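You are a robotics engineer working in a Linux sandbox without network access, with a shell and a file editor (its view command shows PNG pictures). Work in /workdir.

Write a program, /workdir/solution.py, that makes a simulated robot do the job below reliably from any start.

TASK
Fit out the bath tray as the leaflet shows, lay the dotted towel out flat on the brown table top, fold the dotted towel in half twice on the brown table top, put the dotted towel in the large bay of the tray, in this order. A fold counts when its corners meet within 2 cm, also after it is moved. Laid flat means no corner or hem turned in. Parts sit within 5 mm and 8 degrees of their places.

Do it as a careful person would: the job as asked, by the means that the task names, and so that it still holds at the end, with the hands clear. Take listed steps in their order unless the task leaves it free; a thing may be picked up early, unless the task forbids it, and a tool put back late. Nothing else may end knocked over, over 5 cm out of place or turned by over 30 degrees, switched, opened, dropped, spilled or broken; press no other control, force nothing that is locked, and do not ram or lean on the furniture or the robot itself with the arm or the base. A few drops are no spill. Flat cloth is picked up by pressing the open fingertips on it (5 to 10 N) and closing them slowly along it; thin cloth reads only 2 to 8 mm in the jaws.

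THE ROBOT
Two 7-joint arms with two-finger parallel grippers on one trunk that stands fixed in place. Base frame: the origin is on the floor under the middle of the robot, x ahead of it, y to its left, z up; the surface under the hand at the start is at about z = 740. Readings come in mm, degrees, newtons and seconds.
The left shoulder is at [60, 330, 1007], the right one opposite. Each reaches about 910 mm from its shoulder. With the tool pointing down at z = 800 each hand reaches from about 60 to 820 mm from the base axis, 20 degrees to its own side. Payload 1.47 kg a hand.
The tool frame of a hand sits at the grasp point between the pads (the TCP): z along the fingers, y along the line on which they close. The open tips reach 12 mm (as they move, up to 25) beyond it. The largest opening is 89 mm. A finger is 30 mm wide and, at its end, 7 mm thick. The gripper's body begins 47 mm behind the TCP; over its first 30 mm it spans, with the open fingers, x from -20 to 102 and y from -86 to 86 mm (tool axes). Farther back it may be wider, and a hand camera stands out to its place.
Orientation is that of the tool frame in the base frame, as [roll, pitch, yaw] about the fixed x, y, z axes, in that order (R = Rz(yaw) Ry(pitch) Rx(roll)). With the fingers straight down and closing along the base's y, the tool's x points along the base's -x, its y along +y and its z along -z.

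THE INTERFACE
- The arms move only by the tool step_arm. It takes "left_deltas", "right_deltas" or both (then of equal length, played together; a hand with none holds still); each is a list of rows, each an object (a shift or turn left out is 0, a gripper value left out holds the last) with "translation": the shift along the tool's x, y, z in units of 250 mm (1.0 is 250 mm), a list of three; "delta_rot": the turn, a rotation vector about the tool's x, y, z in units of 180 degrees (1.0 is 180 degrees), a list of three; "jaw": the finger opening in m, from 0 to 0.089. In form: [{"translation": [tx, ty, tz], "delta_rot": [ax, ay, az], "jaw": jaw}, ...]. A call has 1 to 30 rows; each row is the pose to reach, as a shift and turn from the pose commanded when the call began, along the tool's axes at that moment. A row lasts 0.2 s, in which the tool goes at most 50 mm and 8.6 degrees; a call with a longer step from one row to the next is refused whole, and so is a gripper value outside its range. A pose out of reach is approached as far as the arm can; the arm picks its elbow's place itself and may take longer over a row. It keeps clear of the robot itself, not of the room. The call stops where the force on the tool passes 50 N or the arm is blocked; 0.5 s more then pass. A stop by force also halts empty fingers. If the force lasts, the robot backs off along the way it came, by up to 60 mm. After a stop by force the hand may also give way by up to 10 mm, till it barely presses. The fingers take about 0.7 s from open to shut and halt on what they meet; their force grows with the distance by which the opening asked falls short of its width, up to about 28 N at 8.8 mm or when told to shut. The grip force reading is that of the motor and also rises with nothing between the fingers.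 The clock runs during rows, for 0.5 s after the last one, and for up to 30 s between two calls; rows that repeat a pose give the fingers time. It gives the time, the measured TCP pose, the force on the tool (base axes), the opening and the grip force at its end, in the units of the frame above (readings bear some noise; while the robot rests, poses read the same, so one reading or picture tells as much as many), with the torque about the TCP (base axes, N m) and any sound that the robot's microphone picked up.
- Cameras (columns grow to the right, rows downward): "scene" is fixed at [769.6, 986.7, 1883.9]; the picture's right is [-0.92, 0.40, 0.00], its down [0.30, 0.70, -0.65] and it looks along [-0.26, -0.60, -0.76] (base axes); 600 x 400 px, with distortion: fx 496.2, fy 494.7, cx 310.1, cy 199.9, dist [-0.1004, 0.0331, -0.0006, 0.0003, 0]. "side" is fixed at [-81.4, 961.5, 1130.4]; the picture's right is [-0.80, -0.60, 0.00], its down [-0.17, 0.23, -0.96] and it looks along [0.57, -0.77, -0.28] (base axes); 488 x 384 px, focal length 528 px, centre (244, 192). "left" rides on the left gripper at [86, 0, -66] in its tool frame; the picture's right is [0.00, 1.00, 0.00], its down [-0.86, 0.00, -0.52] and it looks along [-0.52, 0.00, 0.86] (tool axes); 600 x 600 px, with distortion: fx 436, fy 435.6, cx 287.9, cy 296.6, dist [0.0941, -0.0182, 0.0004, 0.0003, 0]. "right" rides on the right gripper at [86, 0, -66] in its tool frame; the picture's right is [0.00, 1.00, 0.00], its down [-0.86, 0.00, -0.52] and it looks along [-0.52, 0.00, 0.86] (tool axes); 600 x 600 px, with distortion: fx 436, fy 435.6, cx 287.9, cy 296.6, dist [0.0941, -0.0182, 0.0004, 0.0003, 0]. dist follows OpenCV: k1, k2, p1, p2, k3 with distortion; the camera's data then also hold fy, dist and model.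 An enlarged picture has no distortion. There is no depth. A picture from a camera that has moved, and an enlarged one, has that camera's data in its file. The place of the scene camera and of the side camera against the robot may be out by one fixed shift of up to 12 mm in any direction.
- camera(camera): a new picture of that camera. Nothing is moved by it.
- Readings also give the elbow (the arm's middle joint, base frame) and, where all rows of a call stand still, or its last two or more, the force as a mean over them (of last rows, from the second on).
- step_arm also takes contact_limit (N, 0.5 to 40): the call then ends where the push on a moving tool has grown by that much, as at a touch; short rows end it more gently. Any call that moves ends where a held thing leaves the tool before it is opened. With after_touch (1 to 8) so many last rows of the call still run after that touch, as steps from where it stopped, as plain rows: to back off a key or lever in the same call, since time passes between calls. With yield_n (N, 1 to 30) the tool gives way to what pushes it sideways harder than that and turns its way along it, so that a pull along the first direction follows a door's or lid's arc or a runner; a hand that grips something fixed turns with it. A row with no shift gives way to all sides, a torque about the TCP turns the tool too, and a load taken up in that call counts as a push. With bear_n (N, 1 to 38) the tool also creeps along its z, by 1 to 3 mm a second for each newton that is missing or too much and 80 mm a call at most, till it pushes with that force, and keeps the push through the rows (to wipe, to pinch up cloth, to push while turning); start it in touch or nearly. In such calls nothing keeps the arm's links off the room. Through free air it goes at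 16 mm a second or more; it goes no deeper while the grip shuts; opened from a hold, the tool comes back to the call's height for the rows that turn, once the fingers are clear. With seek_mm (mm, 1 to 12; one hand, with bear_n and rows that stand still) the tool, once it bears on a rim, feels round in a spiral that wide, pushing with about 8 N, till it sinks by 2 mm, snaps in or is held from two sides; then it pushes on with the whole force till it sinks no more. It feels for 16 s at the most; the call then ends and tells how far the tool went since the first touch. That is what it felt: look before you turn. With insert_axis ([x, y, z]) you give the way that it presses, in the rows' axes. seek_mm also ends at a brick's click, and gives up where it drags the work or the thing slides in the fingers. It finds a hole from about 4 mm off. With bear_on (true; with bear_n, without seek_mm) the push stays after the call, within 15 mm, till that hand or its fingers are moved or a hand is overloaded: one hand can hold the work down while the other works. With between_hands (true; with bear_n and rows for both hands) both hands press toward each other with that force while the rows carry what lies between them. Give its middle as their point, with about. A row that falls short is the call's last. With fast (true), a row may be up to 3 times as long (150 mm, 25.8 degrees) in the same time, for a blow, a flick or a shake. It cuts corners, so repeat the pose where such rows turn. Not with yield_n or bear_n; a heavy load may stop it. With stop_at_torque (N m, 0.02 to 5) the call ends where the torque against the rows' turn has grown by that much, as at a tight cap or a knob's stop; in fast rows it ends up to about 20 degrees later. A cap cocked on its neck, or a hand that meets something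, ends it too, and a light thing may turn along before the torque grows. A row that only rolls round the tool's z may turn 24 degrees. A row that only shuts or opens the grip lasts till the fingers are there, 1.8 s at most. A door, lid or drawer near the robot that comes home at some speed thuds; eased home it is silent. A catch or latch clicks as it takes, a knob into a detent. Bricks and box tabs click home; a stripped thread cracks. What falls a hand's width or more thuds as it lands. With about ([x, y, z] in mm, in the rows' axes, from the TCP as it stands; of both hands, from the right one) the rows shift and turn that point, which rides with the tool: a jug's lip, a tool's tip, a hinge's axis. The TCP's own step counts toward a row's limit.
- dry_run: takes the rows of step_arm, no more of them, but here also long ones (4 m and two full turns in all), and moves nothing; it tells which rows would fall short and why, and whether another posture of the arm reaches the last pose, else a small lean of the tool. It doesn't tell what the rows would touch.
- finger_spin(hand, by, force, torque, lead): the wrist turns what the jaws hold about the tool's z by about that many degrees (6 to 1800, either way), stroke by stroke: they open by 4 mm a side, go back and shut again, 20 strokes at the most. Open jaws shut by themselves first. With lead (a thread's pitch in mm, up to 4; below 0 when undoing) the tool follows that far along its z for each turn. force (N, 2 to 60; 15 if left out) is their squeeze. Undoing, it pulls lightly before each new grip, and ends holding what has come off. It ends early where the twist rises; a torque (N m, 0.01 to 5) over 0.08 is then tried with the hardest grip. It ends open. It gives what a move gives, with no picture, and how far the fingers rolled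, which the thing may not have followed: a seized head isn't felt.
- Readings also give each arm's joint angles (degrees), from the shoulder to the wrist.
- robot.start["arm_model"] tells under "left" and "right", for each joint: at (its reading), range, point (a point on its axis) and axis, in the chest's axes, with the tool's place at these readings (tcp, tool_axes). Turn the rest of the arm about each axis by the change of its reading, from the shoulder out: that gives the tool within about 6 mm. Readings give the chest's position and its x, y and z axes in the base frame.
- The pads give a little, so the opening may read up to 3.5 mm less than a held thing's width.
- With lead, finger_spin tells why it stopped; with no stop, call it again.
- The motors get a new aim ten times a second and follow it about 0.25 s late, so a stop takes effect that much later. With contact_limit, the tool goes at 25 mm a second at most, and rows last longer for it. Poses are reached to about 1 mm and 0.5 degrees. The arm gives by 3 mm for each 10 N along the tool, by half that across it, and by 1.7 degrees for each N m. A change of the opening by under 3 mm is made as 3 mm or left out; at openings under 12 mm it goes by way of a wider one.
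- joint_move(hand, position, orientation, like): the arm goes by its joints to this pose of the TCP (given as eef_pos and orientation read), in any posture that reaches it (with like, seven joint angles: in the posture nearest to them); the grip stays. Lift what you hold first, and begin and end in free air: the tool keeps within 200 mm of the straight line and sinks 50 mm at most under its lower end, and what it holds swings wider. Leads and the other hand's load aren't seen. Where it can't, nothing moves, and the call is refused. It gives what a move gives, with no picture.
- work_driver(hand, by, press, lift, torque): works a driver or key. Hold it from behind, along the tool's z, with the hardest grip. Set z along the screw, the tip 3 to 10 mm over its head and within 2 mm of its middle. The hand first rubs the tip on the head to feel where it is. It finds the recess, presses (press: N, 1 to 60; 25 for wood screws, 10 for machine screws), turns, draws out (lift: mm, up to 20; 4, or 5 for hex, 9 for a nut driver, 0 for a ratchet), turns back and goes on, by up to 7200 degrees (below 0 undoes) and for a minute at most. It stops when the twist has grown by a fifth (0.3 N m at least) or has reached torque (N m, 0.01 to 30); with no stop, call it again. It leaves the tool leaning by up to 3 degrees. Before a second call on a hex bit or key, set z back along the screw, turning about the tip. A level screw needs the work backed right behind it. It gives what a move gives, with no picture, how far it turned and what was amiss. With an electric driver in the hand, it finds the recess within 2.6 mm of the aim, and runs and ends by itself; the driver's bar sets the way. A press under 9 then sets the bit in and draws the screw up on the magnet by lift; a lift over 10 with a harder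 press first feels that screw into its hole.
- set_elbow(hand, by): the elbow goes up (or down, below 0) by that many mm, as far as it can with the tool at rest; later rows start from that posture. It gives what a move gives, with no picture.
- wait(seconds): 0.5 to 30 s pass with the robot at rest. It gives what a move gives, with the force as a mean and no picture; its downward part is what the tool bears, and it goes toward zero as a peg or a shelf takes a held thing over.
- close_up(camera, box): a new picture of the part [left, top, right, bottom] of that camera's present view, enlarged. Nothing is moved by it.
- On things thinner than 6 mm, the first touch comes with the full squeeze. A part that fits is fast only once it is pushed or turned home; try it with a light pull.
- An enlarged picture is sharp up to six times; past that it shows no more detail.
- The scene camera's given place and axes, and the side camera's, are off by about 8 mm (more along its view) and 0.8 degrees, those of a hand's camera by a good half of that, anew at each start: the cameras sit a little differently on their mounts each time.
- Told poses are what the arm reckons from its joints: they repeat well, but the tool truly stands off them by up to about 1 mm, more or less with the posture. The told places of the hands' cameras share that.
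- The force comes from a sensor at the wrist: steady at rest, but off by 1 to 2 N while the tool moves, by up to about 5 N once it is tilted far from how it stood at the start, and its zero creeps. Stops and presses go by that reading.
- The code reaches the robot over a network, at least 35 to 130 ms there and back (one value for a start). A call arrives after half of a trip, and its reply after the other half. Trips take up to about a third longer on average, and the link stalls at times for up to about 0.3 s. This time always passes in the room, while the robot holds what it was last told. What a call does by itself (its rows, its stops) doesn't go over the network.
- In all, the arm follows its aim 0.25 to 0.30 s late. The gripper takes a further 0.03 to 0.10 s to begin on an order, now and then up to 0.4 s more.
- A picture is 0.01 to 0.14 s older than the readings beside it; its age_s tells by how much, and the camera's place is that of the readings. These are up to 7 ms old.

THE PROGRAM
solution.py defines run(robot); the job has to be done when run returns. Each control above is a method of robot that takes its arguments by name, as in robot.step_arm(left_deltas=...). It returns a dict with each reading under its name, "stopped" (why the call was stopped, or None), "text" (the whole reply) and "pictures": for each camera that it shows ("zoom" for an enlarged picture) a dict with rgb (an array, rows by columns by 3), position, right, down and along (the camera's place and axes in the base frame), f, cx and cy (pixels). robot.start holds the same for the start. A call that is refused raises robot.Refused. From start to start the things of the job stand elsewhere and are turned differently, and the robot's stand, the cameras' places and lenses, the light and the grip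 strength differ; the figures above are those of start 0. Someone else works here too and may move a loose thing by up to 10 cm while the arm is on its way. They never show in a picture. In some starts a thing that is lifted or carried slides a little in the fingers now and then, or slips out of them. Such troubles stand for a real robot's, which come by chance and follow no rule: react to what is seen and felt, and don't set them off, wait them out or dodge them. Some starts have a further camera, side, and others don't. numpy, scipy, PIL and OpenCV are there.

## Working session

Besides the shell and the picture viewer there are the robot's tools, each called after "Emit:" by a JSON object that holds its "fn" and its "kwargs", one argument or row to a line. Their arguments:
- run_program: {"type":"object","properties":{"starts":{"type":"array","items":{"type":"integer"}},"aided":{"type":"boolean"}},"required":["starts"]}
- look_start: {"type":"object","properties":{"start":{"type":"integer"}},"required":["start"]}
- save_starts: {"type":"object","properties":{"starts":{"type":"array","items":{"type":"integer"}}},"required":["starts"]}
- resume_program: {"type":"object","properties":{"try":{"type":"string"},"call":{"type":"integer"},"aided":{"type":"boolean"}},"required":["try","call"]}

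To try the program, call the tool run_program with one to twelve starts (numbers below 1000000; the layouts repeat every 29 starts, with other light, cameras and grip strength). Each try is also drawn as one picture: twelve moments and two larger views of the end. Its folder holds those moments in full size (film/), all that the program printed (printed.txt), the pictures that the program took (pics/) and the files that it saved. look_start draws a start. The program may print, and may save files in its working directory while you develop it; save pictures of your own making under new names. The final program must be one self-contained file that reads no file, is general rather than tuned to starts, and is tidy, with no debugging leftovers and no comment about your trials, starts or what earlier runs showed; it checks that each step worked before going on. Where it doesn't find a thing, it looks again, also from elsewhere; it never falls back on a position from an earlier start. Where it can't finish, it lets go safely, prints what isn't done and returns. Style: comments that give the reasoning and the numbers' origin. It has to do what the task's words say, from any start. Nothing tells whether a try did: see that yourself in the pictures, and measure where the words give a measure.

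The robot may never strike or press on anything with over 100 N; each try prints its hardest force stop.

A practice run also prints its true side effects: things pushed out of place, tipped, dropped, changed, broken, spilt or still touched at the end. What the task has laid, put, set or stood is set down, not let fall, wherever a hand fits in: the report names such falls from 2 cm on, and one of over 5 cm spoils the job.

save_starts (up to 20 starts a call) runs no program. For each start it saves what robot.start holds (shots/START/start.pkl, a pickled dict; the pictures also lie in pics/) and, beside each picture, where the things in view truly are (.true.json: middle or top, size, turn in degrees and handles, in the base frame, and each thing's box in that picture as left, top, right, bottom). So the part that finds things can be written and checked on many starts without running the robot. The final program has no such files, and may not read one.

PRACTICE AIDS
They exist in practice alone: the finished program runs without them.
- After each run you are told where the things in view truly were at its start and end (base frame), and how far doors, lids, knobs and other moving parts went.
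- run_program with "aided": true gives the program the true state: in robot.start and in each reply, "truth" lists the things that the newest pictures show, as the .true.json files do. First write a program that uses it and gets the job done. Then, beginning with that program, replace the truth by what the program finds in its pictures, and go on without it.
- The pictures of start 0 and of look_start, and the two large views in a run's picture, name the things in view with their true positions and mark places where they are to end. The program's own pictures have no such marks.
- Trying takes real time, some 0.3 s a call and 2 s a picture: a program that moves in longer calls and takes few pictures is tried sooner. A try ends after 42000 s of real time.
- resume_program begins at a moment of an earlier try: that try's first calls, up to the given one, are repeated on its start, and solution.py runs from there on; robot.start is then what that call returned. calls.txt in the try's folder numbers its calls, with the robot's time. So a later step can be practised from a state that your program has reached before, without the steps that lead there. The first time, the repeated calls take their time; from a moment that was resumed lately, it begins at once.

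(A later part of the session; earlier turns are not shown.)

```bash
cd /workdir; cat src/e_cell.py
```

```text
# ---------------------------------------------------------------------------------------------
# What stands where, and how to move and look among it
# ---------------------------------------------------------------------------------------------

PARTS = (SOAP, DISH, GREEN, ORANGE, PLAIN, STAND)   # easiest first: each one found is masked out
SHOULDERS = grid([135], [*range(-330, -200, 30), *range(210, 331, 30)], range(950, 1071, 30))
PLATE = grid(range(36, 157, 10), range(-330, 331, 10), [TABLE])  # on which the arms stand

# Camera places and forward leans from which the hands see the table, well above the leaflet.
LOOKOUTS = {'left': [((520, 330, 1220), 20), ((420, 480, 1180), 20), ((740, 420, 1200), 26),
                     ((700, 160, 1200), 26)],
            'right': [((520, -330, 1220), 20), ((720, -200, 1200), 32)]}
MORE_LOOKOUTS = {'left': [((560, 560, 1150), 20), ((430, 120, 1150), 20), ((760, 300, 1120), 42)],
                 'right': [((500, -60, 1150), 20), ((620, -440, 1150), 26)]}


def camera_pose(hand, eye, heading, lean):
    """The pose that puts the hand's camera at `eye`."""
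    pose = np.array([*eye, heading, *lean], float)
    return in_range(hand, shifted(pose, -tool_axes(pose) @ LENS))


def hand_blocks(opening):
    """Blocks round the fingertips, fingers, knuckles, body, camera and wrist (tool axes)."""
    tip, half = tip_length(opening), opening / 2
    return np.array([[(-15, -half - 12, tip - 40), (15, half + 12, tip)],
                     [(-18, -half - 24, tip - 55), (18, half + 24, tip - 40)],
                     [(-18, -half - 42, -110), (18, half + 42, tip - 55)],
                     [(-25, -55, -110), (40, 55, -47)],
                     [(40, -27, -110), (108, 27, -47)],
                     [(-48, -48, -300), (60, 48, -110)]])


def hand_parts(pose, opening):
    """Points all over each of those blocks."""
    return [pose[:3] + grid(*np.linspace(low, high, 6).T) @ tool_axes(pose).T
            for low, high in hand_blocks(opening)]


def clearance(pose, opening, points, floor=True):
    """The least gap between the hand and these points, or between its body and the table."""
    axes, blocks = tool_axes(pose), hand_blocks(opening)
    local = (points - pose[:3]) @ axes
    outside = np.maximum(blocks[:, :1] - local, local - blocks[:, 1:])
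    lowest = pose[2] + (blocks[1:] * axes[2]).min(1).sum(1).min()
    return min(norm(np.maximum(outside, 0)).min(initial=500), lowest - TABLE * floor)


def arms_meet(poses, margin=0):
    """Seen from above, a wrist has to stay 130 from the other forearm, and the hands 8 apart."""
    wrists = {hand: (pose[:3] - 247 * tool_axes(pose)[:, 2])[:2] for hand, pose in poses.items()}
    arms = min(norm(np.linspace(wrists[hand], shoulder(hand)[:2]) - wrists[OTHER[hand]]).min()
               for hand in SIDE)
    hands = clearance(poses['left'], 30, np.vstack(hand_parts(poses['right'], 30)), floor=False)
    return min(arms - 130, hands - 8) < margin


class Cell(Arms):
    """The robot with its picture of the table."""

    def __init__(self, robot):
        super().__init__(robot)
        self.cameras = {hand: Camera() for hand in SIDE}
        self.things = {}                    # by shape, as last seen
        self.loads = {}                     # by hand: the part it holds, in the tool's axes
        self.lost = {}                      # by shape: where a missing part last was
        self.leaflet = self.walls = np.empty((0, 3))
        self.heap = np.empty((0, 3))        # points over the crumpled towel
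        self.table_edge = None

    # Moving ------------------------------------------------------------------------------------

    def obstacles(self, *but):
        skins = [thing.skin for shape, thing in self.things.items() if shape not in but]
        return np.vstack([SHOULDERS, self.leaflet, self.walls, *skins])

    def hand_parts(self, hand):
        return hand_parts(self.pose(hand), self.opening(hand))

    def load_at(self, hand, pose):
        load, axes = self.loads[hand], tool_axes(pose)
        return Thing(load.shape, pose[:3] + axes @ load.centre, axes @ load.axes)

    def routes(self, hand, start, goal):
        """Ways from one pose to another: straight, then ever higher and farther round.

        With a load, round is better than over: what slips from low down mostly stays standing.
        """
        yield [goal]
        detours = ((0, 0), (-100, 0), (-50, 120), (-200, 0), (-50, 250), (80, 120), (100, 0))
        dislike = 5 if hand in self.loads else 0.5
        ways = sorted(itertools.product(detours, (0, 20, 45, 90, 150)),
                      key=lambda way: norm(way[0]) + dislike * way[1])
        for (ahead, aside), rise in ways:
            height = max(start[2], goal[2]) + rise
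            first, last = lifted_to(start, height), lifted_to(goal, height)
            middle = (first[:3] + last[:3]) / 2 + [ahead, SIDE[hand] * aside, 0]
            detour = [np.array([*middle, *end[3:]]) for end in (first, last)] if ahead else []
            yield [shifted((start + goal) / 2, [ahead, SIDE[hand] * aside, rise]), goal]
            yield [first, *detour, last, goal]
            if detour:
                yield [*detour, goal]

    def travel(self, hand, goal, opening=None):
        """Go through free air, by the first route that keeps the hand and its load clear."""
        self.mind_elbow(hand)
        points = np.vstack([self.obstacles(), *self.hand_parts(OTHER[hand])])
        tree, heap = cKDTree(points), cKDTree(self.heap)
        widest = max(self.opening(hand), opening or 0)

        def gap(pose):
            if not 2 < spare_reach(hand, pose) < 518 or abs(wrist_roll(hand, pose)) > 175:
                return -50.0
            # If need be, the towel may be brushed.
            gaps = [clearance(pose, widest, points), clearance(pose, widest, self.heap) + 2]
            if hand in self.loads:
                load = self.load_at(hand, pose)
                gaps += [tree.query(load.skin)[0].min(), heap.query(load.skin)[0].min() + 2,
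                         load.skin[:, 2].min() - TABLE,
                         load.centre[0] - self.table_edge]      # never over the floor
            return min(gaps)

        start = self.pose(hand)
        ends = [(end[:3], max(gap(end) - 2, 1)) for end in (start, goal)]

        def room(pose):
            """The share of the wanted gap; that is 16, but less close to a cramped end."""
            return gap(pose) / min(16, *(had + norm(pose[:3] - end) / 10 for end, had in ends))

        best = (0, None)
        for route in self.routes(hand, start, goal):
            poses = [pose for a, b in zip([start, *route], route)
                     for pose in np.linspace(a, b, int(abs(b - a).max() / 20) + 2)[1:]]
            shares = list(itertools.takewhile(lambda share: share > best[0], map(room, poses)))
            if len(shares) == len(poses):
                best = (min(shares), route)
            if best[0] >= 1:
                break
        if best[1] is None:
            raise Trouble(f'there is no clear way for the {hand} hand')
        self.move({hand: best[1]}, opening=opening)

    def park(self, hand):
        """Wait out on the arm's own side, out of the other hand's way and sight."""
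        tray = self.things[TRAY].centre[1]
        place = at_height((380, tray - 140) if hand == 'right' else
                          (min(self.table_edge + 60, 380), max(tray + 890, 540)), 1020)
        if norm(place - self.place(hand)) > 20:
            roll = np.clip(wrist_roll(hand, self.pose(hand)), -120, 120)
            heading = angle_of(place - shoulder(hand)) + SIDE[hand] * (180 + roll)
            self.travel(hand, np.array([*place, heading, 0, 0]), OPEN)
            if abs(self.readings[hand + '_joint angles'][2]) > 25:      # the upper arm is twisted
                with contextlib.suppress(Trouble):
                    self.by_joints(hand, self.pose(hand))

    # Looking -----------------------------------------------------------------------------------

    def look(self, hand):
        camera = self.cameras[hand]
        picture = self.call('camera', camera=hand)['pictures'][hand]
        view = View(picture, camera, self.place(hand), self.axes(hand), self.opening(hand))
        if camera.table_tones is None:
            # The upper half of the first view is mostly table, and what lies on it is paler.
            pixels = tones(blur(view.rgb[:300], 2)).reshape(-1, 3)
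            camera.table_tones = np.median(pixels[pixels[:, 2] < np.quantile(pixels[:, 2], 0.7)], 0)
        return view

    def look_from(self, hand, eye, lean):
        self.travel(hand, camera_pose(hand, eye, 180, (lean, 0)), OPEN)
        return self.look(hand)

    def scan(self, hand, lookouts):
        self.park(OTHER[hand])
        return [self.look_from(hand, *lookout) for lookout in lookouts[hand]]

    def look_at(self, hand, point, distance, heading, slant=31):
        """View a point from about this heading, `slant` degrees off the vertical."""
        points = np.vstack([self.obstacles(), self.heap, *self.hand_parts(OTHER[hand])])
        changes = grid(np.arange(-180, 180, 15), (0, -15, 15, -30), (0, 60, 120))
        for spin, tip, farther in sorted(changes, key=lambda change: abs(change) @ [1, 2, 0.5]):
            ahead = toward(heading + spin)
            way = toward(slant + tip)
            eye = point - (distance + farther) * np.array([*ahead * way[1], -way[0]])
            pose = camera_pose(hand, eye, heading + spin, ahead * (slant + tip - 31))
            if (reachable(hand, pose) and clearance(pose, OPEN, points) > 20
                    and not arms_meet({hand: pose, OTHER[hand]: self.pose(OTHER[hand])}, 90)):
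                self.travel(hand, pose, OPEN)
                return self.look(hand)
        raise Trouble(f'the {hand} hand cannot get a view of {np.round(point)}')

    def covers(self, shape):
        """What may hide part of this shape from a camera above, or be taken for it."""
        known = self.things.get(shape)
        top = known.skin[:, 2].max() if known else TABLE
        others = [thing.skin for thing in self.things.values() if thing.shape not in (shape, TRAY)]
        others += [self.things[TRAY].world(wall) for wall in TRAY_WALLS]
        loads = [self.load_at(hand, self.pose(hand)).skin for hand in self.loads]
        pictured = [] if known else [self.leaflet]
        return [skin for skin in others if skin[:, 2].max() > top + 3] + loads + pictured

    def recheck(self, view, shape):
        """Update a thing from this view, as it may have been moved; tells if it was found.

        The tray's many parallel edges also match a little way off, so its place is kept while
        it still fits there.
        """
        known, covers = self.things[shape], self.covers(shape)
        if shape is TRAY:
            thing = confirm(view, known, 2, covers, STILL, 0.3)
            if is_sure(thing, 1.3):
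                return True
        else:
            thing = confirm(view, known, 15, covers)
        if not is_sure(thing, 1.6):
            guess, step = known, 2.5 if shape is TRAY else 1.3
            for radius in (130, 40):
                guess = search(view, guess, radius, min(known.period / 2, 45), step, covers)
            guess = confirm(view, guess, 8, covers)
            thing = best_of([thing, guess]) if is_sure(guess) else thing
        if not is_sure(thing, 0.4 if norm(thing.centre - known.centre) < 4 else 1):
            return False
        for part in list(self.things.values()):
            if shape is TRAY and part.sunk:
                self.things[part.shape] = part.riding(known, thing)
        self.things[shape] = thing
        return True

    def view_tray(self, heading=165):
        """A fresh picture of the narrow bays from end to end, which also updates the tray."""
        self.park('left')
        for distance in (290, 420):
            view = self.look_at('right', self.things[TRAY].world([10, 75, 35]), distance, heading)
            if self.recheck(view, TRAY):
                return view
        raise Trouble('the tray is no longer where it was')

    def matches(self, views, shape, rests):
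        """Likely places of a missing part anywhere on the table, the best first."""
        guesses = [Thing.on_table(shape, (self.table_edge + 330, 100), rest) for rest in rests]
        found = [seek(view, guess, np.array([330, 680]), self.covers(shape))
                 for view, guess in itertools.product(views, guesses)]
        return sorted((each for each in found if is_sure(each, 0.7)), key=lambda each: -each.score)

    def examine(self, shape, place):
        """Look for a missing part near this place; tells if it was found.

        One picture fits several ways of resting, but only the true one fits from all sides.
        """
        hand = 'left' if place[1] > 0 else 'right'
        self.park(OTHER[hand])
        views = self.circle_over(hand, at_height(place, TABLE + 20), 310)
        covers = self.covers(shape)
        in_tray = (abs(self.things[TRAY].local(place)) < TRAY.size / 2)[:2].all()
        on_towel = norm((self.heap - place)[:, :2]).min(initial=99) < 30
        lifts = (0, 6, 14, 24) if on_towel else (0, 6) if in_tray else [0]
        found = []
        for view, rest, lift in itertools.product(views[::2], shape.rests, lifts):
            thing = seek(view, Thing.on_table(shape, place, rest).moved(lift * UP), 120, covers)
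            if is_sure(thing, 0.6):
                thing.score = np.mean([confirm(each, thing, 2, covers, STILL).score
                                       for each in views])
                found.append(thing)
        if is_sure(best_of(found), 0.9):
            self.things[shape] = best_of(found)
        return shape in self.things

    def find(self, shape):
        """Look for a missing part where it last was, then all over the table."""
        def places():
            if shape in self.lost:
                yield self.lost.pop(shape)
            for lookouts in (LOOKOUTS, MORE_LOOKOUTS):
                views = self.scan('right', lookouts) + self.scan('left', lookouts)
                found = self.matches(views, shape, shape.rests)
                for _ in range(3):
                    yield from (each.centre for each in found[:1])
                    found = [each for each in found if norm(each.centre - found[0].centre) > 90]

        for place in places():
            with contextlib.suppress(Trouble):
                if self.examine(shape, place):
                    return
        raise Trouble(f'the {shape.name} was not found')

    def calibrate(self, views, shapes):
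        """Find how the camera truly sits on the hand: things stay put while the hand turns.

        Each view is first matched by itself, and at several heights: at a wrong scale, the two
        edges of a wall get mixed up.
        """
        sightings = []
        for view, shape in itertools.product(views, shapes):
            known, covers = self.things[shape], self.covers(shape)
            if Sighting(view, known, 1).share_in_sight > 0.45:
                thing = best_of(confirm(view, known.moved(rise * UP), 35, covers, FLOATING, 0.45)
                                for rise in ((-14, -7, 0, 7, 14) if shape is TRAY else [0]))
                if is_sure(thing):
                    sightings.append(Sighting(view, thing, 1.2, covers))

        def fitted(chosen):
            camera, things = views[0].camera, {shape: self.things[shape] for shape in shapes}
            camera.mount = np.zeros(6)
            for slack in (10, 2, 0.7, 0.7):
                things = dict(zip(shapes, adjust(chosen, things.values(), RESTING, camera, slack)))
                pairs = [(each.view, things[each.thing.shape]) for each in sightings]
                if slack < 1:
                    chosen = [Sighting(*pair, 1.2, self.covers(pair[1].shape)) for pair in pairs]
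            return sum(search(*pair, 1, 0).score for pair in pairs), camera.mount, things

        # Among few matches a wrong one leads the fit astray, so each is also left out in turn.
        fits = [fitted([each for each in sightings if each is not left_out])
                for left_out in [None, *sightings * (2 < len(sightings) < 7)] if sightings]
        if fits:
            _, views[0].camera.mount, things = max(fits, key=lambda fit: fit[0])
            self.things.update(things)

    def circle_over(self, hand, point, distance):
        """Views of one point from headings that lie far apart."""
        bearing = angle_of(point - shoulder(hand))
        return [self.look_at(hand, point, distance, bearing + SIDE[hand] * (180 + roll))
                for roll in (-140, -70, 10)]

    def straighten(self):
        """Go up to the first lookouts by the joints: elbows up, and the last joints mid-range."""
        self.glide({hand: lifted_to(self.pose(hand), 1100) for hand in SIDE}, opening=OPEN)
        for hand in sorted(SIDE, key=lambda hand: SIDE[hand] * self.place(hand)[1]):
            eye, lean = LOOKOUTS[hand][0]
            self.by_joints(hand, camera_pose(hand, eye, 180, (lean, 0)))

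    def survey(self):
        """Find the tray, the table's edge, the leaflet and the parts, and calibrate the cameras."""
        self.straighten()
        views = {hand: [self.look_from(hand, *lookout) for lookout in LOOKOUTS[hand]]
                 for hand in ('right', 'left')}
        self.find_tray(views['right'])
        tray = self.things[TRAY]
        every = views['left'] + views['right']
        self.note_room(every)
        for shape in PARTS:
            part = best_of(self.matches(views['left'], shape, [UPRIGHT]))
            if is_sure(part):
                self.things[shape] = part

        parts = [shape for shape in PARTS if shape in self.things]
        if parts:
            handy = min((self.things[shape].centre for shape in parts),
                        key=lambda centre: norm(centre[:2] - (480, 330)))
            self.calibrate(views['left'] + self.circle_over('left', handy, 290), parts)
        self.park('left')
        close = self.circle_over('right', tray.world([0, 80, 21]), 215)
        self.calibrate(views['right'] + close, [TRAY])
        if len(self.heap):      # the lookouts have the towel only at the edges of their pictures
            with contextlib.suppress(Trouble):
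                point = at_height(self.heap.mean(0) - [100, 0, 0], TABLE)
                every.append(self.look_at('right', point, 500, 180, 10))
        self.note_room(every)
        for shape in PARTS:
            if shape not in self.things:
                with contextlib.suppress(Trouble):
                    self.find(shape)

    def note_room(self, views):
        """The room's walls may stand just behind the 690 deep table and close right of the tray."""
        tray = self.things[TRAY]
        self.table_edge = find_table_edge(views, tray)
        back, side, heights = self.table_edge + 700, tray.centre[1] - 370, range(740, 1400, 40)
        self.walls = np.vstack([grid([back], np.arange(side, 800, 40), heights),
                                grid(np.arange(100, back, 40), [side], heights)])
        self.find_leaflet(views)
        self.note_heap(views)

    def find_tray(self, views):
        more = (self.look_from('right', *lookout) for lookout in MORE_LOOKOUTS['right'])
        for view in itertools.chain(views, more):
            tray = search(view, Thing.on_table(TRAY, view.eye, UPRIGHT), 240, 180, 3)
            self.things[TRAY] = confirm(view, tray, 12)
            if is_sure(confirm(view, tray, 12, freedom=FLOATING)):
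                return
        raise Trouble('the tray was not found')

    def find_leaflet(self, views):
        """Its edge scores about 2, but half of that while the cameras still disagree by 20 mm."""
        low, high = np.array([self.table_edge, -600]), np.array([self.table_edge + 690, 600])
        more = ([self.look_from(hand, *lookout) for lookout in MORE_LOOKOUTS[hand]]
                for hand in SIDE)
        for extra, least in zip(itertools.chain([[]], more), (1.2, 1.2, 0.6)):
            views += extra
            leaflet = find_leaflet(views, low, high, [self.things[TRAY].skin], least)
            if leaflet is not None:
                self.leaflet = leaflet
                return
        raise Trouble('the leaflet was not found')

    def note_heap(self, views):
        """Mark where the crumpled towel lies: it rises to some 70 mm in its middle."""
        votes = 0
        for view in views:
            plan = Plan(view, (self.table_edge, -600), (1000, 600), TABLE + 15, 1.5, [self.leaflet])
            votes = votes + plan.seen * (dotted_ground(plan) - 0.45)
        count, labels, stats, _ = cv2.connectedComponentsWithStats((votes > 0).astype(np.uint8))
        if count > 1:
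            towel = labels == 1 + stats[1:, cv2.CC_STAT_AREA].argmax()
            towel = cv2.morphologyEx(towel.astype(np.uint8), cv2.MORPH_CLOSE, disc(14))
            depth = cv2.distanceTransform(cv2.dilate(towel, disc(3)), cv2.DIST_L2, 3)[::7, ::7]
            heights = TABLE + np.minimum(10 + 1.5 * plan.step * depth, 70)
            self.heap = at_height(plan.xy[::7, ::7], heights)[depth > 0]
```

```bash
cd /workdir; sed -n 1,330p src/i_fold.py
```

```text
# ---------------------------------------------------------------------------------------------
# Spreading, folding and stowing the towel
# ---------------------------------------------------------------------------------------------

# The ways of the folds. A row tells how far the jaws are from their last place and how high, at
# what angle the side hem then leaves them, and the share of the hand's lean toward the cloth.
# Any pull rolls the crease on for good, so the last rows follow the end of a sagging chain.
#
# In the first fold the towel is hung up and draped over the table's edge, its lower half is
# drawn out flat, and the hands come back over it.
DRAPE = np.array([(-60, 60, 30, 0.5), (-87, 190, 65, 0), (-97, 335, 90, 0), (-77, 255, 90, 0),
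                  (103, 165, 110, 0), (208, 145, 115, 0), (150, 122, 95, 0), (95, 103, 75, 0),
                  (48, 75, 55, 0.3), (17, 38, 30, 0.7), (2, 9, 0, 1)])
# In the second, the strip is first turned square again; lifting its end then draws the other in.
ARC = np.array([(-182, 18, 10, 0.9), (-182, 140, 45, 0), (-182, 265, 80, 0), (-172, 175, 90, 0),
                (-132, 148, 100, 0.3), (-70, 108, 115, 0), (-24, 48, 135, 0), (-9, 25, 160, -0.7),
                (-1, 9, 180, -1)])
INSET = 20              # from the table's edge to the hems that a fold lays down
LEAD = np.array([-4, 0, 0])     # stowing shifts the upper layers by 10; half is allowed for
TRAIL_ANGLES = (90, 100, 130, 165, 180)
HANDS = ('right', 'left')       # in the order of a frame's corners
INWARDS = toward([45, -45, 135, 225])

# Where the hands take a corner for the folds. Leaning along its own forearm would flip the right
# wrist over, and leaning straight back would bring the left one up against its shoulder.
NEAR_GRIPS = Tip(20 * LEFTWARD, AHEAD), Tip(-10 * LEFTWARD, INWARDS[1])
SIDE_GRIP = Tip(3 * AHEAD, LEFTWARD)


def trail(end, forward, drop, drag):
    """Points for the fingertips that lay down cloth which hangs `drop` below them.

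    Its lower end lands while the hand is already moving on, so it trails and is not tucked under.
    """
    marks = ((drop + drag + 25, drop + 35), (0.8 * drop + 0.9 * drag, 0.8 * drop),
             (0.42 * drop + 0.6 * drag, 0.38 * drop), (30 + 0.2 * drag, 27), (0, 7))
    return [at_height(end - back * forward, TABLE + height) for back, height in marks]


def corner_way(hand, heading, points, edges, pitches=0):
    """Poses through these points, from this heading on, with the tool's x along the edges.

    The fingers point as far down as they then can, but for their pitch toward the tool's y.
    """
    way = []
    for point, edge, (cos, sin) in zip(points, edges, toward(np.zeros(len(points)) + pitches)):
        down = unit(edge * edge[2] - UP)
        along = cos * down + sin * np.cross(down, edge)
        pose = pose_from(point, np.array([edge, np.cross(along, edge), along]).T, heading)
        heading = pose[3]
        way.append(tip_pose(hand, point, heading, pose[4:]))
    return way


def pad_edges(across, forward, angles, tilt=0.7):
    """How the pads' lower edge has to run for a held corner to stay smooth: at 45 to both hems.

    One hem goes `across` to the other hand; the other leaves at these angles from `forward`,
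    downward at 90 and backward at 180. A shorter `forward` or a lesser tilt spares the wrist.
    """
    return unit([[*across - cos * forward, tilt * sin] for cos, sin in toward(angles)])


def held_way(grasp, across, forward, points, angles, leans):
    """Poses that carry a corner or the middle of a hem, leaning toward the cloth as it lay."""
    slant = abs(grasp.tip.inward @ across) > 0.5
    edges = pad_edges(across, slant * forward, angles, slant * 0.7)
    edges *= np.sign(tool_axes(grasp.pose)[:2, 0] @ across)
    return corner_way(grasp.hand, grasp.pose[3], points, edges, -grasp.facing * leans)


def crease_pinch(corner):
    """At the strip's right end, just short of its crease, which stands up as a loop."""
    return Pinch('left', Tip(corner + (SHORT / 2 - 22) * AHEAD, LEFTWARD), 1, 2)


def top_nip(cloth, corner):
    """With both fingers on the cloth, a pinch takes the top layer alone."""
    return Tip(cloth.top_corner(corner) + 16 * corner.inward, corner.inward, free=0)


def by_hands(frame, wanted):
    """These corners of the frame, the near and then the far ones, each by the hand on its side."""
    for pair in sorted({k // 2 for k in wanted}):
        yield {HANDS[k % 2]: frame[k] for k in wanted if k // 2 == pair}


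class Folder(ClothHands):
    """Each step looks first, does one thing, and gives the step that is to follow.

    The towel is laid out beside the tray with its long hems across. Both folds bring corners
    together at the table's near edge, where the hands can take them by their faces.
    """

    def __init__(self, cell):
        super().__init__(cell)
        self.shunned = []       # places where pinching has led nowhere
        self.kept = []          # pinches that were kept from one laying down to the next
        self.touch_ups = []     # what has been tried since the towel was last laid or folded
        self.retry = None       # the step to go on with after a trouble
        self.refolds = 4        # how often a fold may still be undone for being askew
        self.by_hems = False    # whether the folded towel is taken by its hems, not by its crease
        self.corner = self.find_room()

    def tray_side(self):
        return self.cell.things[TRAY].skin[:, 1].max()

    def find_room(self):
        """Where the flat towel's far right corner had best be, for the hands to do both folds."""
        edge, points = self.cell.table_edge, self.cell.obstacles()
        tree = cKDTree(points[points[:, 2] < TABLE + 30, :2])

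        def ease(y):
            right, left = map(Tip, grid([edge + INSET], (y, y + LONG)), INWARDS)
            grasps = [('right', right, NEAR_GRIPS[0], -1), ('left', left, NEAR_GRIPS[1], -1),
                      ('right', right, SIDE_GRIP, -1, 2)]
            strain = crease_pinch(np.array([edge - 30, y])).strain
            return sum(self.grasp_for(*each).lean for each in grasps) - 3 * strain - y / 15

        def room(corner):
            towel = corner + grid(np.linspace(-SHORT, 0, 30), np.linspace(0, LONG, 30))
            return min(corner[0] - SHORT - edge, tree.query(towel)[0].min() / 2 - 10, INSET + 5)

        # It may come to lie 20 farther right than meant; the table ends 800 left of the tray.
        ys = self.tray_side() + np.arange(60, 360, 20)
        y = ys[1 + np.argmax(np.convolve([ease(y) for y in ys], (1, 1), 'valid'))]
        return max(grid(edge + SHORT + np.arange(0, 40, 3), [y]), key=room)

    # Spreading ---------------------------------------------------------------------------------

    def promise(self, pinch):
        tried = sum(norm(place - pinch.tip.place) < 55 for place in self.shunned)
        return pinch.tip.score - 0.4 * tried

    def merit(self, pair):
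        """How much two pinches promise: most do two true corners with a long hem between them."""
        left, right = (self.cell.pose(pinch.hand) if pinch.hand in self.holds else pinch.pose
                       for pinch in pair)
        line = (left - right)[:2]
        swing = wrap(angle_of(line) - 90)
        if norm(line) < 170 or abs(swing) > 130:
            return -np.inf
        merit = min(norm(line), 300) / 600 - abs(swing) / 900 - 0.8 * (norm(line) > LONG + 10)
        for pinch in pair:
            if pinch.hand not in self.holds:
                tip, to_other = pinch.tip, -SIDE[pinch.hand] * unit(line)
                merit += self.promise(pinch)
                if tip.hems is not None:
                    merit += (tip.hems @ to_other > 0.85) @ [0.5, -0.3]
                # Turning to the hang should not wind the cloth round.
                twist = wrap(angle_of(tip.inward) - angle_of(to_other))
                merit -= abs(pinch.pose[3] - 180 * SIDE[pinch.hand] - swing - twist) / 600
        return merit

    def choose(self, tips, left_ahead=0):
        """Pinches for the empty hands; a single one if no two hands can take it at once."""
        options = {}
        for hand in SIDE:
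            pinches = (Pinch(hand, tip, facing) for tip in tips for facing in (1, -1))
            options[hand] = ([self.holds[hand]] if hand in self.holds
                             else list(filter(self.can_pinch, pinches)))
        best = max(itertools.product(*options.values()), default=None, key=lambda pair: (
            self.merit(pair) + left_ahead * (pair[0].pose[0] > pair[1].pose[0])))
        if best and self.merit(best) > -1:
            # The near one first: it can then lean out from under the other's forearm.
            return sorted((pinch for pinch in best if pinch.hand not in self.holds),
                          key=lambda pinch: pinch.pose[0])
        singles = options['left'] + options['right']
        if self.holds or not singles:
            raise Trouble('the towel offers no place to take it by')
        return [max(singles, key=self.promise)]

    def stretch(self):
        """Hang the towel between the hands and part them till it is taut; gives the span."""
        cell = self.cell
        poses = {hand: cell.pose(hand) for hand in SIDE}
        left, right = (fingertips(pose) for pose in poses.values())
        apart, swing = norm((left - right)[:2]), wrap(angle_of(left - right) - 90)
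        span = min(apart - 10, 330)
        start, top = (left + right) / 2, at_height(self.corner + [-260, LONG / 2], TABLE + 330)
        ways = {hand: [] for hand in SIDE}
        for share, rise in ((0, 0.25), (0.25, 0.65), (0.5, 0.9), (0.75, 1), (1, 1)):
            middle = start + (top - start) * [share, share, rise]
            half = toward(90 + (1 - share) * swing) * (apart + rise * (span - apart)) / 2
            for hand, pose in poses.items():
                heading = pose[3] + share * (180 * SIDE[hand] - pose[3])
                ways[hand].append(tip_pose(hand, middle + [*SIDE[hand] * half, 0], heading))
        self.carry(kept_apart(ways), 45)
        cell.glide({hand: shifted(way[-1], [0, SIDE[hand] * (440 - span) / 2, 0])
                    for hand, way in ways.items()}, step=5, contact_limit=2.5)
        return norm(fingertips(cell.pose('left')) - fingertips(cell.pose('right')))

    def lay(self, span, drop, drag, facings=None):
        """Go from the hang down and ahead to where the far hem is to lie."""
        def ways(hand, shift):
            side = SIDE[hand]
            end = self.corner + shift + [-0.7 * BITE, 0.7 * BITE + span * (side > 0)]
            # Dragging draws the near hem out; the hands keep 180 from the robot's middle.
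            points = trail(end, AHEAD, drop, min(drag, end[0] - drop - 205))
            for swing, lean in itertools.product((1, 0.6), (0, 12, 24)):    # away from the leaflet
                edges = np.eye(3)[[0] * len(points)]
                if facings:
                    edges = facings[hand] * pad_edges(-side * LEFTWARD, swing * AHEAD, TRAIL_ANGLES)
                way = corner_way(hand, 180 * side, points, edges)
                way[2:] = [tip_pose(hand, point, pose[3], pose[4:] + lean * AHEAD)
                           for point, pose in zip(points[2:], way[2:])]
                if self.is_clear(hand, way, 14):
                    yield way

        shifts = ([0, 0], [-8, 10], [10, -10], [-16, 25], [30, 0], [-30, 45], [-45, 70])
        plans = ({hand: next(ways(hand, shift), None) for hand in SIDE} for shift in shifts)
        self.carry(self.first_clear(plan for plan in plans if all(plan.values())), 35)

    def lay_open(self, span):
        """Lay it by a diagonal or a short hem, so that its other two corners lie open.

        By a diagonal, the half that hung toward the robot ends on top. The hand whose long hem
        runs along that half keeps its hold, and the other is to take that hem's far end.
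        """
        keeper, drop = 'right', LONG - 25
        if span > LONG - 50:
            keeper, drop = min(HANDS, key=lambda hand: self.holds[hand].long_side), 245
        self.lay(span - 10, drop, min(self.corner[0] - self.cell.table_edge - drop - 50, 30))
        pinch, freed = self.holds[keeper], [OTHER[keeper]]
        if pinch.tip.hems is None and span < 430 or self.kept.count(pinch) == 2:
            freed.append(keeper)
        self.kept.append(pinch)
        self.shunned = [self.cell.place(freed[0])[:2]]
        for hand in freed:
            self.let_go(hand, SIDE[hand] * LEFTWARD)

    def draw_out(self, hand):
        """Lift the towel with one hand, and lay it down at its full length along the table."""
        cell = self.cell
        if self.holds.pop(OTHER[hand], None):
            cell.grip(OPEN, OTHER[hand])
        cell.park(OTHER[hand])
        pose, outward = cell.pose(hand), SIDE[hand] * LEFTWARD
        roll = np.clip(wrist_roll(hand, pose), -150, 150)

        def with_roll(point):
            heading = angle_of(point - shoulder(hand)) + SIDE[hand] * (180 + roll)
            return tip_pose(hand, point, heading)

        end = np.array([self.corner[0] - 190, self.tray_side() + 330]) + 235 * outward
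        ways = self.first_clear({hand: list(map(with_roll, trail(end, outward, 390, drag)))}
                                for drag in (20, -50, -110))
        cell.travel(hand, with_roll(at_height(fingertips(pose), TABLE + 430)))
        self.carry(ways, 45)
        self.centre = end - 210 * outward
        self.let_go(hand, outward)

    def put_down(self):
        """Leave the towel to the hand that more surely has a corner."""
        self.draw_out(max(self.holds, key=lambda hand: self.holds[hand].tip.score))

    def pick_up(self):
        """The heap's two points that lie farthest apart are the ends of a diagonal.

        The far one goes to the left hand: taken that way round, the heap falls open best.
        """
        pairs = itertools.combinations(self.overview().tips(), 2)
        ends = max(pairs, key=lambda pair: norm(pair[0].place - pair[1].place)
                   + 100 * sum(min(tip.score, 0.3) for tip in pair))
        for swings in range(3):
            pinches = self.choose(ends, left_ahead=0.8)
            if len(pinches) == 2:
                self.take(*pinches)
                return self.shake_out()
            if swings < 2:
                ends = self.swing(*sorted(ends, key=lambda tip: tip.place[0]))
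        return self.spread

    def swing(self, near, far):
        """Slide the heap's far end off the leaflet, 30 degrees round the near one; gives both."""
        hand, shift = 'left' if far.place[1] > -65 else 'right', np.array([-45, 130])
        self.slide({hand: far}, {hand: [shift]}, TABLE + 4 * LAYER, 45)
        tips = self.overview().tips()
        return [min(tips, key=lambda tip: norm(tip.place - place))
                for place in (near.place, far.place + shift)]

    def spread(self, corners=()):
        """Take the towel by two points, or by these near corners, and lay it down anew."""
        tips = [Tip(corner.bite(max(corner.missing - 3, 0)), corner.inward) for corner in corners]
        grasps = self.near_grasps(tips) if tips else ()
        if grasps and all(grasp.lean for grasp in grasps):
            self.take_by_faces(tips, grasps)
        else:
            pinches = self.choose(tips or self.overview().tips())
            self.shunned += [pinch.tip.place for pinch in pinches]
            self.take(*pinches)
        return self.shake_out()

    def shake_out(self):
        """Hang up what the hands have, and lay it down; their span tells which points it is."""
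        cell = self.cell
        self.shunned, self.touch_ups = [], []
        self.centre = self.corner + [-SHORT / 2, LONG / 2]
        facings = {hand: pinch.long_side or np.sign(
            cell.axes(hand)[:, 0] @ (cell.place(OTHER[hand]) - cell.place(hand)))
            for hand, pinch in self.holds.items()}
        span = self.stretch() if len(self.holds) == 2 else 0
        # Between the jaws a short hem spans about 270, a long one 360 and a diagonal 440.
        if 320 < span < 400:
            self.lay(span - 1, SHORT - 0.7 * BITE, 100, facings)
            # If it does not lie flat now, one of these two was no true corner.
            self.shunned = [cell.place(hand)[:2] for hand in SIDE] * 3
            for hand, side in SIDE.items():
                self.let_go(hand, unit(AHEAD + side * LEFTWARD))
            return self.smooth
        if span > 235:
            self.lay_open(span)
        else:
            self.put_down()
        return self.spread

    def smooth(self):
        """See to the corners and pull out wrinkles; fold the towel once it lies flat."""
        cloth, done = self.overview(), self.touch_ups
        frame = self.unrolled(cloth.frame(), SHORT)
        turned_in = [k for k in range(4) if frame[k].missing > 7.5]
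        slacks = [SHORT, SHORT, LONG, LONG] - sides(frame)
        if slacks.max() > 50 or cloth.area < 0.88 * LONG * SHORT:
            return self.unfold if misfit(frame, SHORT / 2, LONG) < 30 else self.spread
        if turned_in and all(done.count(k) < 2 for k in turned_in):
            done += turned_in
            for corners in by_hands(frame, turned_in):
                # A flap's tip lies twice as far in as its crease. A stroke begins 40 behind it,
```

```bash
cd /workdir; sed -n 330,630p src/i_fold.py; cat src/z_run.py
```

```text
                # A flap's tip lies twice as far in as its crease. A stroke begins 40 behind it,
                # and the jaws make it 95 long at most.
                ends = {hand: corner.moved(max(2 * corner.missing - 55, 0) * corner.inward)
                        for hand, corner in corners.items()}
                deepest = max(corner.missing for corner in corners.values())
                self.iron(ends, depth=np.clip(40 + 2 * deepest, 55, 95))
        elif turned_in or slacks[:2].max() > 18 or cloth.area < 0.95 * LONG * SHORT:
            # What strokes don't bring out is tucked under; taken by its near hem, it turns over.
            return self.spread(frame[:2])
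        elif slacks[2:].max() > 10 and done.count('tug') < 3:
            done.append('tug')
            right, left = frame[:2] if slacks[2] > slacks[3] else frame[2:]
            # 10 mm past taut and back, so that the cloth does not snap back.
            pulls = np.outer(slacks[2:].max() + [10, 3], unit(left.place - right.place)) / 2
            self.slide({'right': right, 'left': left}, {'right': -pulls, 'left': pulls})
        else:
            return self.fold(frame[:2])
        return self.smooth

    # Folding -----------------------------------------------------------------------------------

    def unrolled(self, frame, depth):
        """An overhanging hem droops and so seems short; the far side tells where it ends."""
        for near, far in zip(frame[:2], frame[2:]):
            if near.place[0] < self.cell.table_edge - 8:
                near.place[0] = min(near.place[0], far.place[0] - depth + 3)
                near.missing -= 6
        return frame

    def may_refold(self):
        self.refolds -= 1
        return self.refolds >= 0

    def gap(self, cloth, corner, excess):
        """About how far apart the layers' corners are; over the table's edge there is no telling.

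        A short top layer shows as such; a long one adds half of its excess to the folded towel.
        """
        gap = max(norm(cloth.top_corner(corner) - corner.place) + 3, corner.missing + 4, 2 * excess)
        return gap * (corner.place[0] > self.cell.table_edge)

    def near_grasps(self, corners):
        """For the flat towel's near corners; sliding them out also squares them with the edge."""
        right, left = (corner.place for corner in corners)
        meant, grasps = self.corner[1] + LONG / 2, []
        middle = meant + np.clip((right + left)[1] / 2 - meant, -20, 10)
        for hand, corner, inward, grip in zip(HANDS, corners, INWARDS, NEAR_GRIPS):
            place = np.array([corner.place[0], middle + SIDE[hand] * norm(left - right) / 2])
            scoop = self.grasp_for(hand, Tip(place, inward), grip, -1)
            near = scoop.lean and norm(scoop.corner.place - corner.place) < 180
            grasps.append(scoop if near else self.fitting(hand, corner, -1, 1))
        return grasps

    def clear_way(self, hand, ways):
        return self.first_clear({hand: way} for way in ways)[hand]

    def stray(self, hand, mate):
        """Look how far from its expected place the corner below this hand has come to lie."""
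        return np.array([*Cloth(self.cell.look(hand), mate.place, 130).stray(mate), 0])

    def fold(self, corners):
        """Take the near corners, turn the far half under, and lay them on that half's corners."""
        places = grid([self.cell.table_edge + INSET], self.corner[1] + np.array([1, LONG - 1]))
        mates = dict(zip(HANDS, map(Tip, places, INWARDS)))
        ahead, height, angles, shares = DRAPE.T

        def ways(grasp):
            # The rows are for jaws 16 from the hem; a deeper bite shrinks them about the crease.
            x, y = mates[grasp.hand].place + [SHORT / 2, grasp.jaws[1]]
            scale = (SHORT / 2 - grasp.jaws[0]) / (SHORT / 2 - 16)
            x = x + scale * (ahead + 16 - SHORT / 2)
            # The hands keep 185 from the robot's middle, and if need be lean off the leaflet.
            points = np.c_[np.maximum(x, 185), y + 0 * x, TABLE + LAYER + scale * height]
            for away, lean in itertools.product((0, 15, 30), (45, 30, 15, 0)):
                leans = np.maximum(lean * shares, away * (ahead > 100))
                yield held_way(grasp, -SIDE[grasp.hand] * LEFTWARD, AHEAD, points,
                               np.minimum(angles, 115 - away), leans)

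        self.take_by_faces(corners, self.near_grasps(corners))
        if self.holds['right'].lean and self.cell.opening('right') > 2.6:
            self.holds['right'].jaws -= 8 * AHEAD       # the hem has curled under in the jaws
        way = {hand: self.clear_way(hand, ways(self.holds[hand])) for hand in HANDS}
        self.carry({hand: poses[:-3] for hand, poses in way.items()})
        self.centre = places.mean(0) + SHORT / 4 * AHEAD
        strays = {hand: self.stray(hand, mate) for hand, mate in mates.items()}
        self.carry({hand: [shifted(pose, strays[hand]) for pose in poses[-3:]]
                    for hand, poses in way.items()}, 20)
        self.retry, self.touch_ups = self.fold_again, []
        self.withdraw({hand: -grasp.tip.inward for hand, grasp in self.holds.items()})
        return self.fold_again

    def fold_again(self):
        """Fold the strip's right end over: its corners in one hand, its crease in the other."""
        cell, top = self.cell, TABLE + 2 * LAYER
        cloth = self.overview(440, top)
        frame = self.unrolled(cloth.frame(), SHORT / 2)
        if misfit(frame, SHORT / 2, LONG) > 30:
            return self.unfold
        gaps = [self.gap(cloth, frame[k], sides(frame)[k] - SHORT / 2) for k in (0, 1)]
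        curled = [k for k in (0, 1)
                  if gaps[k] > 13 and self.touch_ups.count(k) < 1 + (gaps[k] > 19)]
        if curled:
            self.touch_ups += curled
            self.iron(next(by_hands(frame, curled)), top)
            return self.fold_again
        # The left end stays below, where a short layer is drawn in by 10 more on the way.
        if (gaps[0] > 19 or gaps[1] > 16) and self.may_refold():
            return self.unfold
        corner = Tip(frame[0].place, INWARDS[0])
        grasp = self.grasp_for('right', corner, SIDE_GRIP, -1, 2)
        self.take_by_faces([corner], [grasp], top)
        if cell.opening('right') < 2.15 and self.may_refold():      # two layers read 2.3 to 3
            self.take(*self.choose([top_nip(cloth, frame[1])]))
            return self.shake_out()
        self.take(crease_pinch(self.holds['right'].tip.place - SIDE_GRIP.place))
        right, left = (self.holds[hand] for hand in HANDS)
        # The other end is drawn in as far as the tray allows, for the right hand has to get there.
        mate = Tip(np.array([cell.table_edge + INSET + 20, max(85, self.tray_side() + 235)]),
                   INWARDS[1])
        aside, height, angles, shares = ARC.T
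        points = mate.place + SIDE_GRIP.place + np.outer(aside - right.jaws[1], LEFTWARD)
        points[:2, 1] += np.array([1, 0.5]) * (right.tip.bite(right.bite)[1] - 8 - points[0, 1])
        points = at_height(points, top + height)
        # The pinch has gathered some 8 mm of the hem between the hands, and holds it farther in.
        beside = points + np.c_[left.tip.place[0] - right.tip.place[0] - 8 + 0 * aside,
                                (left.jaws - right.jaws)[1] * toward(angles) * [1, -1]]
        rights = self.clear_way('right', (held_way(
            right, AHEAD, LEFTWARD, points, angles, lean * shares) for lean in (45, 35, 25, 15, 0)))
        leans = np.interp(angles, (90, 135), (0, -30))
        lefts = held_way(left, AHEAD, LEFTWARD, beside, angles, leans)
        # Leaning, the right wrist would meet the left forearm; so it waits till the left is done.
        ways = self.first_clear([{'right': [*rights[:-2], shifted(rights[-3], [8, 0, 0])],
                                  'left': [*lefts[:-2], lefts[-1]]}])
        self.carry({hand: way[:-3] for hand, way in ways.items()})
        self.centre = mate.place + [SHORT / 4, -LONG / 4]
        self.by_hems = False
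        stray = self.stray('right', mate) + LEAD
        self.carry({hand: [shifted(pose, stray) for pose in way[-3:]]
                    for hand, way in ways.items()}, 20)
        self.retry = self.stow
        self.withdraw({'left': LEFTWARD})
        cell.park('left')
        self.carry({'right': [shifted(pose, stray) for pose in rights[-2:]]}, 20)
        self.withdraw({'right': LEFTWARD})
        return self.stow

    def unfold(self):
        """Lift the top layer, so that the rest falls open.

        A strip is taken by both ends of its upper hem, which may lay it flat at once.
        """
        cloth = self.overview(440)
        frame = cloth.frame()
        if misfit(frame, SHORT / 2, LONG) < 30:
            self.take(*self.choose([top_nip(cloth, corner) for corner in frame[:2]]))
            return self.shake_out()
        frame.sort(key=lambda corner: norm(cloth.top_corner(corner) - corner.place))
        pinches = [Pinch('right', Tip(corner.bite(depth), corner.inward, free=0), facing, 2)
                   for depth in (30, 60) for corner in frame for facing in (-1, 1)]
        self.take(next(filter(self.can_pinch, pinches), pinches[0]))
        return self.shake_out()

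    # Stowing -----------------------------------------------------------------------------------

    def swivel(self, middle, angle, top):
        """Press the open fingertips on the folded towel and turn it from this angle to along x."""
        cell = self.cell
        cell.park('left')
        goal = np.maximum(middle, (cell.table_edge + 125, self.tray_side() + 155))
        start, end = (np.array([*place, top + tip_length(70), heading, 0, 0])
                      for place, heading in ((middle, angle - 90), (goal, -90)))
        cell.travel('right', shifted(start, 70 * UP), 70)
        # Four layers give by 2.5 at a touch; what is felt higher up is a pleat, to be pressed flat.
        press = (min(self.touch('right', start, 70, 25)[2] - start[2], -2.5) - 2.5) * UP
        start, end = shifted(start, press), shifted(end, press)
        moved = shifted(start, (end - start)[:3])
        self.first_clear([{'right': [start, moved, end]}], 70)
        cell.move({'right': [start, start, moved, end, end, shifted(end, 20 * UP)]}, step=9)
        cell.move({'right': shifted(end, 100 * UP)})
        self.centre = goal

    def stow(self):
        """Turn the second fold's crease to the table's edge, take it there, and lay it in the bay.

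        Held by the middle of that stiff edge the towel hangs flat, and as it is trailed in over
        the tray's near wall, its corners come last and cannot be tucked under. The hand turns
        right round on the way: with the same side up, the bends in taking and laying cancel out,
        while they would otherwise stagger the layers by 4 mm each.
        """
        cell, top = self.cell, TABLE + 4 * LAYER
        cloth = self.overview(340, top)
        frame = cloth.frame()
        crosswise = misfit(frame, SHORT / 2, LONG / 2) < 30
        if crosswise:
            if self.gap(cloth, frame[1], sides(frame)[2] - LONG / 2) > 21 and self.may_refold():
                return self.unfold
        elif misfit(self.unrolled(frame, LONG / 2), LONG / 2, SHORT / 2) > 30:
            return self.unfold
        places = np.array([corner.place for corner in frame])
        angle = angle_of(((-1, 1, -1, 1) if crosswise else (-1, -1, 1, 1)) @ places)
        if abs(angle) > 10:
            self.swivel(places.mean(0), angle - 180 * (crosswise and self.by_hems), top)
            return self.stow
        corner = Tip(np.array([places[:2, 0].min(), places[1, 1]]), INWARDS[1])
        crease = Tip((places[0] - places[1]) * LEFTWARD / 2, toward(angle))
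        cell.view_tray()
        grasp, tray = self.grasp_for('right', corner, crease, -1, 2), cell.things[TRAY]
        floor = tray.world(BAY_FLOOR)
        lift = [tip_pose('right', at_height(grasp.tip.bite(ahead), TABLE + height), grasp.pose[3],
                         share * grasp.lean * crease.inward)
                for ahead, height, share in ((55, 60, 0.5), (100, 150, 0), (150, 305, 0))]

        def way_in(lean):
            """A pause for it to hang still, then down outside of the wall and round its rim.

            A sharp bend at the jaws would stay, so a hand that cannot lean lets go higher up.
            """
            marks = (*[(-170, 300, 0)] * 6, (-170, 200, 0), (-85, 170, 0), (-10, 115, 0.3),
                     (40, 68, 0.7), (99 - grasp.jaws[0], 46 - 0.6 * lean, 1))
            way = [tip_pose('right', floor + tray.axes @ [ahead, 0, height], wrap(tray.yaw) - 270,
                            -share * lean * tray.axes[:2, 0]) for ahead, height, share in marks]
            return {'right': [*way, backed_off(way[-1], 70)]}

        way = self.first_clear(map(way_in, (35, 25, 15, 0)), 26)['right']
        self.take_by_faces([corner], [grasp], top)
        if grasp.lean and cell.opening('right') > 8.5 and not self.by_hems:
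            # The crease has bunched up, and its inner layers would slide out of the outer one.
            self.by_hems = True
            self.withdraw({'right': -AHEAD})
            self.swivel(grasp.tip.bite(LONG / 4), -90, top)
            return self.stow
        self.carry({'right': lift + way[:-1]})
        self.centre, self.retry, self.touch_ups, self.holds = floor[:2], self.inspect, [], {}
        cell.grip(26, 'right')
        cell.move({'right': way[-1]}, step=12)
        return self.inspect

    def inspect(self):
        """The folded towel has to lie whole within the bay."""
        tray = self.cell.things[TRAY]
        floor = tray.world(BAY_FLOOR)
        top = floor[2] + 4 * LAYER
        cloth = self.overview(400, top)
        frame = cloth.frame()
        side = int(self.by_hems)    # the corners are now at the near right, or else the far left
        # The hems' end is as wide as the two layers that lie farthest apart make it.
        excess = max(sides(frame)[side] - LONG / 2 - 3, 1.5 * (sides(frame)[2 + side] - SHORT / 2))
        gap = self.gap(cloth, frame[3 * side], excess)
        if misfit(frame, LONG / 2, SHORT / 2) > 30 or gap > 22.5 and self.may_refold():
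            return self.unfold
        beyond = abs(tray.local(at_height(cloth.outline, top)) - BAY_FLOOR)[:, :2] - BAY_SIZE / 2
        if beyond.max() < 4:
            return None
        self.slide({'right': Tip(self.centre - 34 * AHEAD, AHEAD)},
                   {'right': [floor[:2] - self.centre]}, top)
        return self.inspect

    def recover(self):
        """Let go of what lies on the table, lay down what still hangs, and draw back."""
        cell = self.cell
        self.holds = {hand: pinch for hand, pinch in self.holds.items() if self.has_cloth(hand)}
        with contextlib.suppress(*TROUBLES):
            for hand in SIDE:
                if cell.place(hand)[2] < TABLE + 80:
                    self.holds.pop(hand, None)
                    cell.grip(max(cell.opening(hand), 30), hand)
                    back = backed_off(cell.pose(hand), 50)
                    cell.glide({hand: [back, lifted_to(back, TABLE + 150)]})
            if self.holds:
                self.put_down()
            for hand in SIDE:
                cell.park(hand)
        if not self.holds:
            with contextlib.suppress(Trouble):
                cell.straighten()

    def run(self):
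        """Go from step to step; if one keeps leading nowhere, shake the towel out and begin anew.

        Tells if the towel is stowed. One pass takes some 15 steps, so there is room for five.
        """
        step, repeats = self.pick_up, 0
        self.recover()
        for _ in range(75):
            self.retry = step
            try:
                following = step()
            except TROUBLES as trouble:
                print(f'Trying again: {trouble}.')
                following, repeats = self.retry, repeats + 3
                self.recover()
            if following is None:
                return True
            repeats = repeats + (step != self.smooth) if following == step else 0
            if repeats >= 10:
                following, repeats = self.spread if step == self.unfold else self.unfold, 0
            step = following
        self.recover()
        return False


def run(robot):
    cell = Cell(robot)
    for _ in range(3):
        try:
            cell.survey()
            break
        except TROUBLES as trouble:
            print(f'Trying again: {trouble}.')
    else:
        print('Not done: the table could not be surveyed, so nothing was touched.')
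        return
    for shape in Fitter(cell).fit_out():
        print(f'Not done: the {shape.name} is not in its place.')
    if not Folder(cell).run():
        print('Not done: the towel does not lie folded in the large bay.')
```

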